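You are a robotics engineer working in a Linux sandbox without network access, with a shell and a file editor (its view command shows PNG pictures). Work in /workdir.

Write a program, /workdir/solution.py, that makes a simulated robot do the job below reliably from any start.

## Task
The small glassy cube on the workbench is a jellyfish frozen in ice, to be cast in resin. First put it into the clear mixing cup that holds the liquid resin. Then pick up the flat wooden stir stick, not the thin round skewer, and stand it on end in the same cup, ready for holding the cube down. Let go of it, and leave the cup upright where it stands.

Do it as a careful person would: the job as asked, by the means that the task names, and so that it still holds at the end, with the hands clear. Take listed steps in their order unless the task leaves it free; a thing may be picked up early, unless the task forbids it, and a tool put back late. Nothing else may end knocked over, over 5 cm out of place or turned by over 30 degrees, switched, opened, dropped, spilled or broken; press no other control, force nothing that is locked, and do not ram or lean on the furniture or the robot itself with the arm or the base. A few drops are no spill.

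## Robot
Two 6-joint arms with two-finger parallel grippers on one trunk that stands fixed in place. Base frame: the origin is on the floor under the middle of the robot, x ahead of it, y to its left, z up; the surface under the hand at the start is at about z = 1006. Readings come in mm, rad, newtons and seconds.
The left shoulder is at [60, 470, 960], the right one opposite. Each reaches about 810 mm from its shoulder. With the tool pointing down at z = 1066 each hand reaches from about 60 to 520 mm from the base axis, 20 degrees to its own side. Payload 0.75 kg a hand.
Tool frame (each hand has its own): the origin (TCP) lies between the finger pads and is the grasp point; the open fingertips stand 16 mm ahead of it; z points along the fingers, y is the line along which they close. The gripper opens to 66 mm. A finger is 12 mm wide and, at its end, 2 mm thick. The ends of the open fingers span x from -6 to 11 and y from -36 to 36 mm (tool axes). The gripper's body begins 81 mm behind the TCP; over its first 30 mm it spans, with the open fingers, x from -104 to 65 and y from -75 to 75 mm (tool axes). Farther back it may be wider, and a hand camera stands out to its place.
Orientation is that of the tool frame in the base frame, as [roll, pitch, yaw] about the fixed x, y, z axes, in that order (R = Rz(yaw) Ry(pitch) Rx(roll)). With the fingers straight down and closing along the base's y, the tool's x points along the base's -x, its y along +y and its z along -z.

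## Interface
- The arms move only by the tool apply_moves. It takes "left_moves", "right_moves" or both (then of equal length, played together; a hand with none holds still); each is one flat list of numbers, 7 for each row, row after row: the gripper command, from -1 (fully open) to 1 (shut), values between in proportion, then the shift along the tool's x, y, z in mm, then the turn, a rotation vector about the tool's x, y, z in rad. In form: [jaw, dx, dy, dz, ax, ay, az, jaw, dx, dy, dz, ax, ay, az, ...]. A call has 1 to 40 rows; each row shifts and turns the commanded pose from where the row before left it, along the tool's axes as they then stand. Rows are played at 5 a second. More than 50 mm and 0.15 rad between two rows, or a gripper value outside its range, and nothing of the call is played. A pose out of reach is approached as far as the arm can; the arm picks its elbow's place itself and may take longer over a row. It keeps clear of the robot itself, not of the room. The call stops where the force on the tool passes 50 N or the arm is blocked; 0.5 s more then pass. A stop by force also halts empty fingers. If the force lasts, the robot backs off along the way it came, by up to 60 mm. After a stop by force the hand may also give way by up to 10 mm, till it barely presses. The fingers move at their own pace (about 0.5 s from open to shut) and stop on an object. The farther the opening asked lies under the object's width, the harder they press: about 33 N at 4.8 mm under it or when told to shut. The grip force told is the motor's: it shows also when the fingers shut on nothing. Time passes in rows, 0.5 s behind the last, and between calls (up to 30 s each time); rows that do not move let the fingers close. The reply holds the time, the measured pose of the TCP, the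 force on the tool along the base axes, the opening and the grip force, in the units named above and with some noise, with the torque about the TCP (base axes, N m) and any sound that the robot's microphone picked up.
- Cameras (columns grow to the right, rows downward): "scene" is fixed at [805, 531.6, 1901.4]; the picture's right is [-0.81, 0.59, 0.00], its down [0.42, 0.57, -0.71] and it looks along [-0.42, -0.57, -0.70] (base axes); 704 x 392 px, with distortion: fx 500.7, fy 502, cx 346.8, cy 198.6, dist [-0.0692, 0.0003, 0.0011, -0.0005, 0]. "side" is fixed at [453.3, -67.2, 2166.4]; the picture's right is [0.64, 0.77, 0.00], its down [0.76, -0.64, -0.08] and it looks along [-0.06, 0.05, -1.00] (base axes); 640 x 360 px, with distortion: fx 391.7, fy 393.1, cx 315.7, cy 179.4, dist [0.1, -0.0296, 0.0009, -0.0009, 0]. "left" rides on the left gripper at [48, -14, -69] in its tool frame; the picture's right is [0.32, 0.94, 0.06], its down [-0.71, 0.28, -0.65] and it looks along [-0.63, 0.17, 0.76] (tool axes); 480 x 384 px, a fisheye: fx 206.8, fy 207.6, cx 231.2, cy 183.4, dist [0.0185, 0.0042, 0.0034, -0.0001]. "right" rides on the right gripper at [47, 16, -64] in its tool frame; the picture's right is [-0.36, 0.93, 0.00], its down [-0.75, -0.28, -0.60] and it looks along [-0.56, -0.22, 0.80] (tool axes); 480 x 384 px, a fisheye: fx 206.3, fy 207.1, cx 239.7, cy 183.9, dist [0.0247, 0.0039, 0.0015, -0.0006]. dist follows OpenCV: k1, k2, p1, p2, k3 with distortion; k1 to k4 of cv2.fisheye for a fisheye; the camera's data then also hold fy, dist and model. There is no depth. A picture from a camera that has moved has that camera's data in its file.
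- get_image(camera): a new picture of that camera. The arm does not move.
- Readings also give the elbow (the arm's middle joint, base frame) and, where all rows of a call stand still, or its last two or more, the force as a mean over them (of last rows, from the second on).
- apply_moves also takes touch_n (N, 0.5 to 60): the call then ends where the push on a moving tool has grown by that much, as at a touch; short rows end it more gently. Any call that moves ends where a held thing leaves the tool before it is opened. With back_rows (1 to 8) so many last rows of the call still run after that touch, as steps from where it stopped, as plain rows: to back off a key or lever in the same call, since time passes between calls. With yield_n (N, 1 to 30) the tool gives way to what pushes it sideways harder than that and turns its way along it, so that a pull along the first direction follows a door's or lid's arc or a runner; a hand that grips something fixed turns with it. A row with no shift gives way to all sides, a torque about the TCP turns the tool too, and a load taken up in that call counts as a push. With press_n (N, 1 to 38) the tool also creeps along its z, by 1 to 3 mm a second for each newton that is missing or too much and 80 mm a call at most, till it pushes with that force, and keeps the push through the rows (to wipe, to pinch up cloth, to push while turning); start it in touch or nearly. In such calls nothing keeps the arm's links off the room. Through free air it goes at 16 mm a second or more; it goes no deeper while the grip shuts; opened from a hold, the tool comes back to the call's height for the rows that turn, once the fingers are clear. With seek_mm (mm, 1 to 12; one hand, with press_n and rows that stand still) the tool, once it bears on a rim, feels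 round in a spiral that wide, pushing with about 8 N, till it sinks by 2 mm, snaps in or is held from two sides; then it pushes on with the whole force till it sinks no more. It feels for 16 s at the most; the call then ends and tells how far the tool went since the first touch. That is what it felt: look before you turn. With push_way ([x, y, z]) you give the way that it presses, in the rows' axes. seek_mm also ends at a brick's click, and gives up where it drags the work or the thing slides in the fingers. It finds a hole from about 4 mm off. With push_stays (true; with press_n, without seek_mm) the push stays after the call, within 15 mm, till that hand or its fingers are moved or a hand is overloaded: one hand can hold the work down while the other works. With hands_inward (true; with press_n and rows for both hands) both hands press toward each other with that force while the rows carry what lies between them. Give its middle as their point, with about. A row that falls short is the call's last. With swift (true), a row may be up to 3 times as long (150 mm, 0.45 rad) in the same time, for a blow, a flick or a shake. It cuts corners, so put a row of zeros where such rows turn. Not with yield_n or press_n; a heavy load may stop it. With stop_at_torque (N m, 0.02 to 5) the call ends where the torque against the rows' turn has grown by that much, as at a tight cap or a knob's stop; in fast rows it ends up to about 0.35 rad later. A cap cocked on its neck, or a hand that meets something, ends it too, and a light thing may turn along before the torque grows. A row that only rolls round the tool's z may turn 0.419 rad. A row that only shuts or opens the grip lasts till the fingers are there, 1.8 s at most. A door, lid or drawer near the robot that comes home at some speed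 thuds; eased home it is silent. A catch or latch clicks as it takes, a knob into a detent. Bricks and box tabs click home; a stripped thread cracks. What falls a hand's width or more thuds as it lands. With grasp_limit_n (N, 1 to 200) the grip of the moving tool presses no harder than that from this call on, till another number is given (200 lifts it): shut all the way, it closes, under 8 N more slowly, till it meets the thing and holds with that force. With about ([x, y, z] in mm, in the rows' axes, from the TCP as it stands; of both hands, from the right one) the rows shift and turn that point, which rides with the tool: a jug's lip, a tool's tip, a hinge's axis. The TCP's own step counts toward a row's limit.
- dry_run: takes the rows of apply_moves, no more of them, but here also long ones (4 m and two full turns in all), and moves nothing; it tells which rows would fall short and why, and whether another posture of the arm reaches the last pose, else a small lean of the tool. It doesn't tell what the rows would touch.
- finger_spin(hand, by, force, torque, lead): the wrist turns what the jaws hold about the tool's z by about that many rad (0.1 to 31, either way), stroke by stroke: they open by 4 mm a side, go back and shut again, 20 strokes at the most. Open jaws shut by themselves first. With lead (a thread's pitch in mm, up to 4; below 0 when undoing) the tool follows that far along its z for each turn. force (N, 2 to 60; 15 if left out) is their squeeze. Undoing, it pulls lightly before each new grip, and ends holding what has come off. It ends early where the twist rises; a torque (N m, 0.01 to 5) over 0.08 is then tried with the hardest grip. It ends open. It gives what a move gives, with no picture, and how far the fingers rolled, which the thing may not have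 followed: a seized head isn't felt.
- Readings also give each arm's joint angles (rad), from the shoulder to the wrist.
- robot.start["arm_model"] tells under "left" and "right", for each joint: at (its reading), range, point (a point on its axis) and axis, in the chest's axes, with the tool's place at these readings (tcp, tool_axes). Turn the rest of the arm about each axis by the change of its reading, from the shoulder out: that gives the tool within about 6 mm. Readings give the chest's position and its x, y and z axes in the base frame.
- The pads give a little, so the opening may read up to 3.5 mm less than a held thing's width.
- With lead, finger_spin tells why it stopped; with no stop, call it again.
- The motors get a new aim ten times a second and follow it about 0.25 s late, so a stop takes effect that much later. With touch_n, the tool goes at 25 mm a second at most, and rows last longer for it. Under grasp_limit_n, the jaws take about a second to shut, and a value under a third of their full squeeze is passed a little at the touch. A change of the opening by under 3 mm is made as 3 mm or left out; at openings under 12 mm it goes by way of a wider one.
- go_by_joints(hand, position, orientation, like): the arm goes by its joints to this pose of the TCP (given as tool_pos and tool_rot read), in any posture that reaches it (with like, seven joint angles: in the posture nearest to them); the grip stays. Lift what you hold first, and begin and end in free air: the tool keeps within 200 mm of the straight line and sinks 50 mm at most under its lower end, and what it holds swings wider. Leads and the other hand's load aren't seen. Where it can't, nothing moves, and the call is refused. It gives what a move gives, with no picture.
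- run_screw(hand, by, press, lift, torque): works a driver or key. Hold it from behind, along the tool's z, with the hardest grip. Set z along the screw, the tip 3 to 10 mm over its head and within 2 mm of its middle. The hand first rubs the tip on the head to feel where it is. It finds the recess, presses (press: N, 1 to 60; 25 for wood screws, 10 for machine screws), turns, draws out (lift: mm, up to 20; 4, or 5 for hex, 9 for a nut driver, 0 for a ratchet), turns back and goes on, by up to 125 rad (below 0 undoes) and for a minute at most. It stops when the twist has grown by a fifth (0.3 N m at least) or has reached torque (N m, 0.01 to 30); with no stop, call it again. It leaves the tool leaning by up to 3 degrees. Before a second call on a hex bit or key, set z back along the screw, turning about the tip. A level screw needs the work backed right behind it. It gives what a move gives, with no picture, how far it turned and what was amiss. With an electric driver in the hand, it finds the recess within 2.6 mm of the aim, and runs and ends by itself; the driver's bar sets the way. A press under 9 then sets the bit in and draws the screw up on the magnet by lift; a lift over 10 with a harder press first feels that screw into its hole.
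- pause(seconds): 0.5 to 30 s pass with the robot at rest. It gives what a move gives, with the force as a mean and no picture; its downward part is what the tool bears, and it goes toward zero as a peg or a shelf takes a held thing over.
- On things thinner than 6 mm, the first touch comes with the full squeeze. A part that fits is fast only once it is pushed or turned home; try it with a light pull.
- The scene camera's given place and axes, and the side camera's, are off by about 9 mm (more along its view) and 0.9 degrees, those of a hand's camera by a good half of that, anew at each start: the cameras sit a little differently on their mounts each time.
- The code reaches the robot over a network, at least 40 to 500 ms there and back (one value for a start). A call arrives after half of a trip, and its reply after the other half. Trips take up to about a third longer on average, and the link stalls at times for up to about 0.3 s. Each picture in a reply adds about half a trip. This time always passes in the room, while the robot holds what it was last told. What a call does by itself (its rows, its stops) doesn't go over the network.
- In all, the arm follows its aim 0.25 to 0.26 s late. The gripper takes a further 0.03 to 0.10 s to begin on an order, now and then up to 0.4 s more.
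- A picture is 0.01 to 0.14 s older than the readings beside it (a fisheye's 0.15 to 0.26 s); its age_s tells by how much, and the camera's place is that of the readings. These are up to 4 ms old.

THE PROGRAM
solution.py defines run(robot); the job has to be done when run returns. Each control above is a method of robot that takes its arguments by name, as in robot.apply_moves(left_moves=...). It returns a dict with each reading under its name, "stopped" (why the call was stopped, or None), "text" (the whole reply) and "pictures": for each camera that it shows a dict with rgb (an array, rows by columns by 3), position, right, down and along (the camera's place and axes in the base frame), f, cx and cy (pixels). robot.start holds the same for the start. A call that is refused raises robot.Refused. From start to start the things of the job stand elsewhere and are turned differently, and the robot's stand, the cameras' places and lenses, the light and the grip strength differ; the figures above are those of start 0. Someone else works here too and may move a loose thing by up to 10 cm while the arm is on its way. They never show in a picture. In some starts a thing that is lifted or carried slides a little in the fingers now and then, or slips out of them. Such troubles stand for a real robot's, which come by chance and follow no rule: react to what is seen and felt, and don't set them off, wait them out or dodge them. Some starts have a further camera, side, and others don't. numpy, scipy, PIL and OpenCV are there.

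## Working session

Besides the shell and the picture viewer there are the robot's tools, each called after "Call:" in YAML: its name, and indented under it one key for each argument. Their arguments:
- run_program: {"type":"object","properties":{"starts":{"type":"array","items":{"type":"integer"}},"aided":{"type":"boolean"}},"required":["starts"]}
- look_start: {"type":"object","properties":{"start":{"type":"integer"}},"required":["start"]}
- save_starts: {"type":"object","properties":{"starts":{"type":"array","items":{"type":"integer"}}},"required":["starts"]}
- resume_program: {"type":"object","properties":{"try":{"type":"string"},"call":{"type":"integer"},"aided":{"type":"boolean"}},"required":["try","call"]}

Start 0 reads:
t: 0.0
left_tool_pos: [300.2, 469.8, 1157.0]
left_tool_rot: [3.141, -0.009, 3.138]
left_wrist_force: [0.6, 0.0, -0.3]
left_moment: [0.0, -0.02, -0.04]
left_gripper_width: 66.0
left_finger_force: 0.2
left_joint angles: [0.0, -0.337, 0.0, 1.588, 0.0, 1.901, -0.003]
left_elbow: [17.0, 470.1, 1263.0]
right_tool_pos: [300.1, -470.1, 1157.6]
right_tool_rot: [-3.14, -0.009, -3.138]
right_wrist_force: [0.2, 0.5, -0.1]
right_moment: [-0.01, 0.04, 0.05]
right_gripper_width: 66.0
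right_finger_force: 0.1
right_joint angles: [0.002, -0.337, 0.0, 1.587, -0.002, 1.901, -0.003]
right_elbow: [17.2, -470.1, 1262.9]
chest position: [-0.0, 0.0, 960.0]
chest axes: [[1.0, 0.0, 0.0], [0.0, 1.0, 0.0], [0.0, 0.0, 1.0]]
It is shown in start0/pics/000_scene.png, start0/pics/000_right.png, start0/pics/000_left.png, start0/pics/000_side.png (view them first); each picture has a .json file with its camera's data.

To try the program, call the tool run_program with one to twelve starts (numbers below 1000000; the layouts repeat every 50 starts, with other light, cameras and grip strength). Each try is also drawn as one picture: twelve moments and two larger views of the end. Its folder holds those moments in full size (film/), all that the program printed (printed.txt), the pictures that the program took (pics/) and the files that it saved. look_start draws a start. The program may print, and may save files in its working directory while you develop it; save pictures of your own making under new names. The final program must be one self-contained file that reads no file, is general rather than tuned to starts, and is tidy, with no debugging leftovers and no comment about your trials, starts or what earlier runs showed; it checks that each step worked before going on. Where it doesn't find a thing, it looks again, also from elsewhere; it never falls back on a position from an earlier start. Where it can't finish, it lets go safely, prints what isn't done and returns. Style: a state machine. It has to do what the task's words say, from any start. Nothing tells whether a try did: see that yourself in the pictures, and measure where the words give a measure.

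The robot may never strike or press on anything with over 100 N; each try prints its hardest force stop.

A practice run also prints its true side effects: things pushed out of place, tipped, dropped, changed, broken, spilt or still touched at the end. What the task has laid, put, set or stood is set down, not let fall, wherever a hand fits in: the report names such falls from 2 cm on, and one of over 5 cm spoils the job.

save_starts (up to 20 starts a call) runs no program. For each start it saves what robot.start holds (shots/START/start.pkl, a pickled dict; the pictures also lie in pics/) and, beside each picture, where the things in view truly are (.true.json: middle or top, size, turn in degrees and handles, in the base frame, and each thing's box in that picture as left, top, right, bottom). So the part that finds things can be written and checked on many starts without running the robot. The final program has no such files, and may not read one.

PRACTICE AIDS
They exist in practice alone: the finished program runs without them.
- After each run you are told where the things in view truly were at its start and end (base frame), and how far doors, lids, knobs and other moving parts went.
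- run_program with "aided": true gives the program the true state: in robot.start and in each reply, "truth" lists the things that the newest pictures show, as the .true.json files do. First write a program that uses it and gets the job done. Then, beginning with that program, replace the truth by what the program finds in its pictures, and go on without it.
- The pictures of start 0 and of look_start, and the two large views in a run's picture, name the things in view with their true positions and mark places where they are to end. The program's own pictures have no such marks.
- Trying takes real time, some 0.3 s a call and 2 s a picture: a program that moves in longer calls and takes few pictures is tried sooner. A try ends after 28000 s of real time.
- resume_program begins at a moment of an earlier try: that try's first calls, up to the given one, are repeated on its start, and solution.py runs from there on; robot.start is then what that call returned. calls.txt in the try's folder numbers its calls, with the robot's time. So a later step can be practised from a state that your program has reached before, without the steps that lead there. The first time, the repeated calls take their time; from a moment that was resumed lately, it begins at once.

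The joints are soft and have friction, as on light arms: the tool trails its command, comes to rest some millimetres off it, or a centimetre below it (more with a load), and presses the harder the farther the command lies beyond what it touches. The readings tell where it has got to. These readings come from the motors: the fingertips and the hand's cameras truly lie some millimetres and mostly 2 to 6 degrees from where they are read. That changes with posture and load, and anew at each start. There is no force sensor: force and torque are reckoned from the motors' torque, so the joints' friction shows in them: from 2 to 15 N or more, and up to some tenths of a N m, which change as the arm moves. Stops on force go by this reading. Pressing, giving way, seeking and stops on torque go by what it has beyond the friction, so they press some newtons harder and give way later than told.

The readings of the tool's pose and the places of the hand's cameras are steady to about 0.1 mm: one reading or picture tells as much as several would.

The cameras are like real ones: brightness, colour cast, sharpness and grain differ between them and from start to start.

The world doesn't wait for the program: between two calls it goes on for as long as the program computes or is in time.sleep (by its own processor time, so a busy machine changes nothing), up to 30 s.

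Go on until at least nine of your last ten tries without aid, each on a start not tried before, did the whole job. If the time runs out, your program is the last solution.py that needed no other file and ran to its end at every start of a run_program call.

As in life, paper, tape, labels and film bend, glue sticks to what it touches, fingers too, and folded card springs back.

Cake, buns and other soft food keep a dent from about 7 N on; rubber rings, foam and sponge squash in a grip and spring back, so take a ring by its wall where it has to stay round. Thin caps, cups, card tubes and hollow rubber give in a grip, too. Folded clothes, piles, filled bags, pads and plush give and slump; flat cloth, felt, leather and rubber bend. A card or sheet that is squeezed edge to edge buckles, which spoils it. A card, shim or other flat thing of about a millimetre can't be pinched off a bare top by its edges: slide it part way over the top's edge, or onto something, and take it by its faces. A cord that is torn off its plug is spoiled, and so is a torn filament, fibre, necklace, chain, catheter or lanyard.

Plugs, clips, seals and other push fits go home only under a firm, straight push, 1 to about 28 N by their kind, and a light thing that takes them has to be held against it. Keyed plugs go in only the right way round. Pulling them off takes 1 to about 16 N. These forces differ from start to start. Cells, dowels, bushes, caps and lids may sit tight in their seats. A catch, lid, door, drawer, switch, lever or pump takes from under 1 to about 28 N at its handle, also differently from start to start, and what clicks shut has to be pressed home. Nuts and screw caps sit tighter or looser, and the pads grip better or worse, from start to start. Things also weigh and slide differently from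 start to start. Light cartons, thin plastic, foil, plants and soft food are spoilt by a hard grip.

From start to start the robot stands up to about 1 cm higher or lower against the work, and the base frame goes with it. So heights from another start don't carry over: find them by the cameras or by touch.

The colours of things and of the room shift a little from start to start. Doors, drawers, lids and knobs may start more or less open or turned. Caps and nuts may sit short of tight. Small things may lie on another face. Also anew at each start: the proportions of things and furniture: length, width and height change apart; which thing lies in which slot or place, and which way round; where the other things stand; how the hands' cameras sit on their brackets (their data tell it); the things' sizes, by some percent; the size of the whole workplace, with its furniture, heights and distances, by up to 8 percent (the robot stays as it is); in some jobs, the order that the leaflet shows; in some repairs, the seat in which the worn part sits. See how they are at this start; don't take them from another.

```bash
cd /workdir; ls -laR . | head -50; for f in start0/pics/*.json; do echo $f; cat $f; echo; done; nproc; free -g; python3 -c "import cv2,scipy,numpy;print(cv2.__version__,scipy.__version__,numpy.__version__)"; pip list 2>/dev/null
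```

```text
.:
total 16
drwxr-xr-x  4 agent agent 4096 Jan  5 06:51 .
drwxr-xr-x 22 root  root  4096 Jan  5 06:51 ..
drwxr-xr-x  2 agent agent 4096 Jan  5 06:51 pics
drwxr-xr-x  3 agent agent 4096 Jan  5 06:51 start0

./pics:
total 8
drwxr-xr-x 2 agent agent 4096 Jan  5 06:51 .
drwxr-xr-x 4 agent agent 4096 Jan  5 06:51 ..

./start0:
total 12
drwxr-xr-x 3 agent agent 4096 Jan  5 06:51 .
drwxr-xr-x 4 agent agent 4096 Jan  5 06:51 ..
drwxr-xr-x 2 agent agent 4096 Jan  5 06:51 pics

./start0/pics:
total 1256
drwxr-xr-x 2 agent agent   4096 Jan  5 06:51 .
drwxr-xr-x 3 agent agent   4096 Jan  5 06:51 ..
-rw-r--r-- 1 agent agent    273 Jan  1  1970 000_left.json
-rw-r--r-- 1 agent agent 251528 Jan  1  1970 000_left.png
-rw-r--r-- 1 agent agent    273 Jan  1  1970 000_right.json
-rw-r--r-- 1 agent agent 229495 Jan  1  1970 000_right.png
-rw-r--r-- 1 agent agent    274 Jan  1  1970 000_scene.json
-rw-r--r-- 1 agent agent 417702 Jan  1  1970 000_scene.png
-rw-r--r-- 1 agent agent    271 Jan  1  1970 000_side.json
-rw-r--r-- 1 agent agent 354657 Jan  1  1970 000_side.png
start0/pics/000_left.json
{"position": [252.2, 456.0, 1227.5], "right": [-0.3214, 0.9454, -0.0555], "down": [0.7122, 0.2799, 0.6437], "along": [0.6241, 0.1673, -0.7632], "f": 206.8, "cx": 231.2, "cy": 183.4, "fy": 207.6, "dist": [0.0185, 0.0042, 0.0034, -0.0001], "model": "fisheye", "age_s": 0.255}
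start0/pics/000_right.json
{"position": [251.8, -454.6, 1221.1], "right": [0.3527, 0.9356, -0.009], "down": [0.7566, -0.2795, 0.5912], "along": [0.5506, -0.2154, -0.8065], "f": 206.3, "cx": 239.7, "cy": 183.9, "fy": 207.1, "dist": [0.0247, 0.0039, 0.0015, -0.0006], "model": "fisheye", "age_s": 0.21}
start0/pics/000_scene.json
{"position": [805.0, 531.6, 1901.4], "right": [-0.8075, 0.5899, 0.0], "down": [0.4157, 0.569, -0.7095], "along": [-0.4186, -0.5729, -0.7047], "f": 500.7, "cx": 346.8, "cy": 198.6, "fy": 502.0, "dist": [-0.0692, 0.0003, 0.0011, -0.0005, 0], "model": "radial", "age_s": 0.044}
start0/pics/000_side.json
{"position": [453.3, -67.2, 2166.4], "right": [0.6415, 0.7671, 0.0], "down": [0.7647, -0.6395, -0.0792], "along": [-0.0607, 0.0508, -0.9969], "f": 391.7, "cx": 315.7, "cy": 179.4, "fy": 393.1, "dist": [0.1, -0.0296, 0.0009, -0.0009, 0], "model": "radial", "age_s": 0.047}
2
               total        used        free      shared  buff/cache   available
Mem:               3           0           3           0           0           3
Swap:              0           0           0
4.12.0 1.16.1 2.3.5
```

View /workdir/start0/pics/000_scene.png

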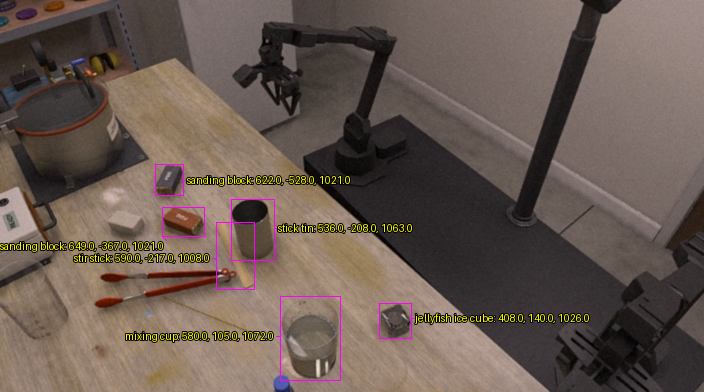

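View /workdir/start0/pics/000_side.png

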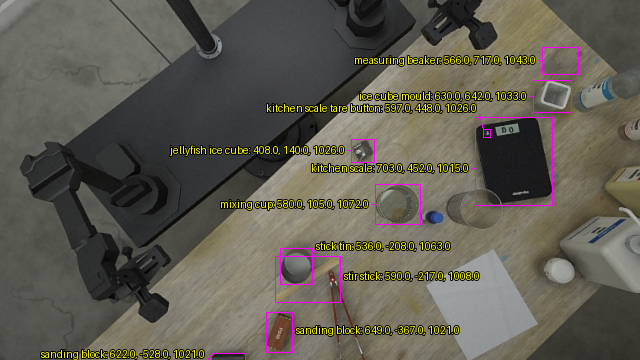

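View /workdir/start0/pics/000_left.png

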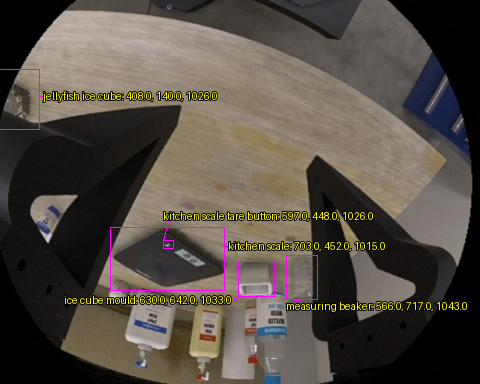

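View /workdir/start0/pics/000_right.png

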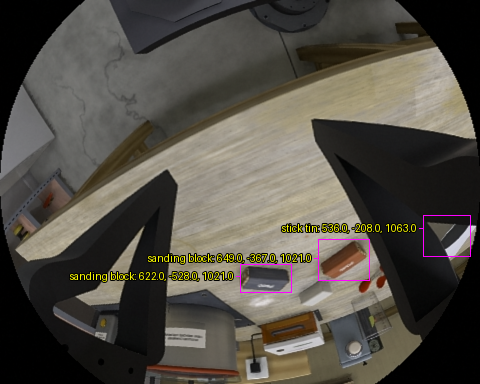

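Call:
save_starts:
  starts: [0,1,2,3,4,5,6,7,8,9,10,11,12,13,14,15,16,17,18,19]

```text
shots/0: start.pkl, pics/000_scene.true.json, pics/000_right.true.json, pics/000_left.true.json, pics/000_side.true.json
shots/1: start.pkl, pics/000_scene.true.json, pics/000_right.true.json, pics/000_left.true.json, pics/000_side.true.json
shots/2: start.pkl, pics/000_scene.true.json, pics/000_right.true.json, pics/000_left.true.json, pics/000_side.true.json
shots/3: start.pkl, pics/000_scene.true.json, pics/000_right.true.json, pics/000_left.true.json, pics/000_side.true.json
shots/4: start.pkl, pics/000_scene.true.json, pics/000_right.true.json, pics/000_left.true.json, pics/000_side.true.json
shots/5: start.pkl, pics/000_scene.true.json, pics/000_right.true.json, pics/000_left.true.json, pics/000_side.true.json
shots/6: start.pkl, pics/000_scene.true.json, pics/000_right.true.json, pics/000_left.true.json, pics/000_side.true.json
shots/7: start.pkl, pics/000_scene.true.json, pics/000_right.true.json, pics/000_left.true.json, pics/000_side.true.json
shots/8: start.pkl, pics/000_scene.true.json, pics/000_right.true.json, pics/000_left.true.json, pics/000_side.true.json
shots/9: start.pkl, pics/000_scene.true.json, pics/000_right.true.json, pics/000_left.true.json, pics/000_side.true.json
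shots/10: start.pkl, pics/000_scene.true.json, pics/000_right.true.json, pics/000_left.true.json, pics/000_side.true.json
shots/11: start.pkl, pics/000_scene.true.json, pics/000_right.true.json, pics/000_left.true.json, pics/000_side.true.json
shots/12: start.pkl, pics/000_scene.true.json, pics/000_right.true.json, pics/000_left.true.json, pics/000_side.true.json
shots/13: start.pkl, pics/000_scene.true.json, pics/000_right.true.json, pics/000_left.true.json, pics/000_side.true.json
shots/14: start.pkl, pics/000_scene.true.json, pics/000_right.true.json, pics/000_left.true.json, pics/000_side.true.json
shots/15: start.pkl, pics/000_scene.true.json, pics/000_right.true.json, pics/000_left.true.json, pics/000_side.true.json
shots/16: start.pkl, pics/000_scene.true.json, pics/000_right.true.json, pics/000_left.true.json, pics/000_side.true.json
shots/17: start.pkl, pics/000_scene.true.json, pics/000_right.true.json, pics/000_left.true.json, pics/000_side.true.json
shots/18: start.pkl, pics/000_scene.true.json, pics/000_right.true.json, pics/000_left.true.json, pics/000_side.true.json
shots/19: start.pkl, pics/000_scene.true.json, pics/000_right.true.json, pics/000_left.true.json, pics/000_side.true.json
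```

```bash
cd /workdir; ls -R shots | head -40; cat shots/0/pics/*scene.true.json
```

```text
shots:
0
1
10
11
12
13
14
15
16
17
18
19
2
3
4
5
6
7
8
9

shots/0:
pics
start.pkl

shots/0/pics:
000_left.json
000_left.png
000_left.true.json
000_right.json
000_right.png
000_right.true.json
000_scene.json
000_scene.png
000_scene.true.json
000_side.json
000_side.png
000_side.true.json

{"time_s": 0.0, "things": [{"name": "jellyfish ice cube", "centre": [408.0, 140.0, 1026.0], "size": [48.0, 48.0, 40.0], "yaw": -10.0, "tilt": 0, "foot_top_z": [1006.0, 1046.0], "box": [379, 303, 411, 338]}, {"name": "mixing cup", "centre": [580.0, 105.0, 1072.0], "size": [101.0, 99.0, 132.0], "yaw": 33.0, "tilt": 0, "foot_top_z": [1006.0, 1138.0], "box": [280, 296, 340, 380]}, {"name": "stir stick", "centre": [590.0, -217.0, 1008.0], "size": [209.0, 23.0, 4.0], "yaw": -98.0, "tilt": 0, "foot_top_z": [1006.0, 1010.0], "box": [216, 222, 254, 289]}, {"name": "kitchen scale tare button", "centre": [597.0, 448.0, 1026.0], "handles": [[597.0, 448.0, 1027.0]], "moves": "slides", "axis": [0.0, 0.0, -1.0], "now": -0.0, "shut_open": [0.0, 2.0]}, {"name": "sanding block", "centre": [622.0, -528.0, 1021.0], "size": [90.0, 44.0, 29.0], "yaw": -129.0, "tilt": 0, "foot_top_z": [1006.0, 1035.0], "box": [155, 164, 183, 195]}, {"name": "stick tin", "centre": [536.0, -208.0, 1063.0], "size": [79.0, 79.0, 115.0], "yaw": -116.0, "tilt": 0, "foot_top_z": [1006.0, 1121.0], "box": [231, 199, 274, 260]}, {"name": "measuring beaker", "centre": [566.0, 717.0, 1043.0], "size": [56.0, 55.0, 74.0], "yaw": -79.0, "tilt": 0, "foot_top_z": [1006.0, 1080.0]}, {"name": "sanding block", "centre": [649.0, -367.0, 1021.0], "size": [90.0, 44.0, 29.0], "yaw": -60.0, "tilt": 0, "foot_top_z": [1006.0, 1035.0], "box": [162, 207, 204, 236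]}, {"name": "ice cube mould", "centre": [630.0, 642.0, 1033.0], "size": [59.0, 59.0, 54.0], "yaw": -59.0, "tilt": 0, "foot_top_z": [1006.0, 1060.0]}, {"name": "kitchen scale", "centre": [703.0, 452.0, 1015.0], "size": [178.0, 230.0, 19.0], "yaw": -120.0, "tilt": 0, "foot_top_z": [1006.0, 1025.0]}]}
```

Call:
save_starts:
  starts: [20,21,22,23,24,25,26,27,28,29,30,31,32,33,34,35,36,37,38,39]

```text
shots/20: start.pkl, pics/000_scene.true.json, pics/000_right.true.json, pics/000_left.true.json, pics/000_side.true.json
shots/21: start.pkl, pics/000_scene.true.json, pics/000_right.true.json, pics/000_left.true.json, pics/000_side.true.json
shots/22: start.pkl, pics/000_scene.true.json, pics/000_right.true.json, pics/000_left.true.json, pics/000_side.true.json
shots/23: start.pkl, pics/000_scene.true.json, pics/000_right.true.json, pics/000_left.true.json, pics/000_side.true.json
shots/24: start.pkl, pics/000_scene.true.json, pics/000_right.true.json, pics/000_left.true.json, pics/000_side.true.json
shots/25: start.pkl, pics/000_scene.true.json, pics/000_right.true.json, pics/000_left.true.json, pics/000_side.true.json
shots/26: start.pkl, pics/000_scene.true.json, pics/000_right.true.json, pics/000_left.true.json, pics/000_side.true.json
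shots/27: start.pkl, pics/000_scene.true.json, pics/000_right.true.json, pics/000_left.true.json, pics/000_side.true.json
shots/28: start.pkl, pics/000_scene.true.json, pics/000_right.true.json, pics/000_left.true.json, pics/000_side.true.json
shots/29: start.pkl, pics/000_scene.true.json, pics/000_right.true.json, pics/000_left.true.json, pics/000_side.true.json
shots/30: start.pkl, pics/000_scene.true.json, pics/000_right.true.json, pics/000_left.true.json, pics/000_side.true.json
shots/31: start.pkl, pics/000_scene.true.json, pics/000_right.true.json, pics/000_left.true.json, pics/000_side.true.json
shots/32: start.pkl, pics/000_scene.true.json, pics/000_right.true.json, pics/000_left.true.json, pics/000_side.true.json
shots/33: start.pkl, pics/000_scene.true.json, pics/000_right.true.json, pics/000_left.true.json, pics/000_side.true.json
shots/34: start.pkl, pics/000_scene.true.json, pics/000_right.true.json, pics/000_left.true.json, pics/000_side.true.json
shots/35: start.pkl, pics/000_scene.true.json, pics/000_right.true.json, pics/000_left.true.json, pics/000_side.true.json
shots/36: start.pkl, pics/000_scene.true.json, pics/000_right.true.json, pics/000_left.true.json, pics/000_side.true.json
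shots/37: start.pkl, pics/000_scene.true.json, pics/000_right.true.json, pics/000_left.true.json, pics/000_side.true.json
shots/38: start.pkl, pics/000_scene.true.json, pics/000_right.true.json, pics/000_left.true.json, pics/000_side.true.json
shots/39: start.pkl, pics/000_scene.true.json, pics/000_right.true.json, pics/000_left.true.json, pics/000_side.true.json
```

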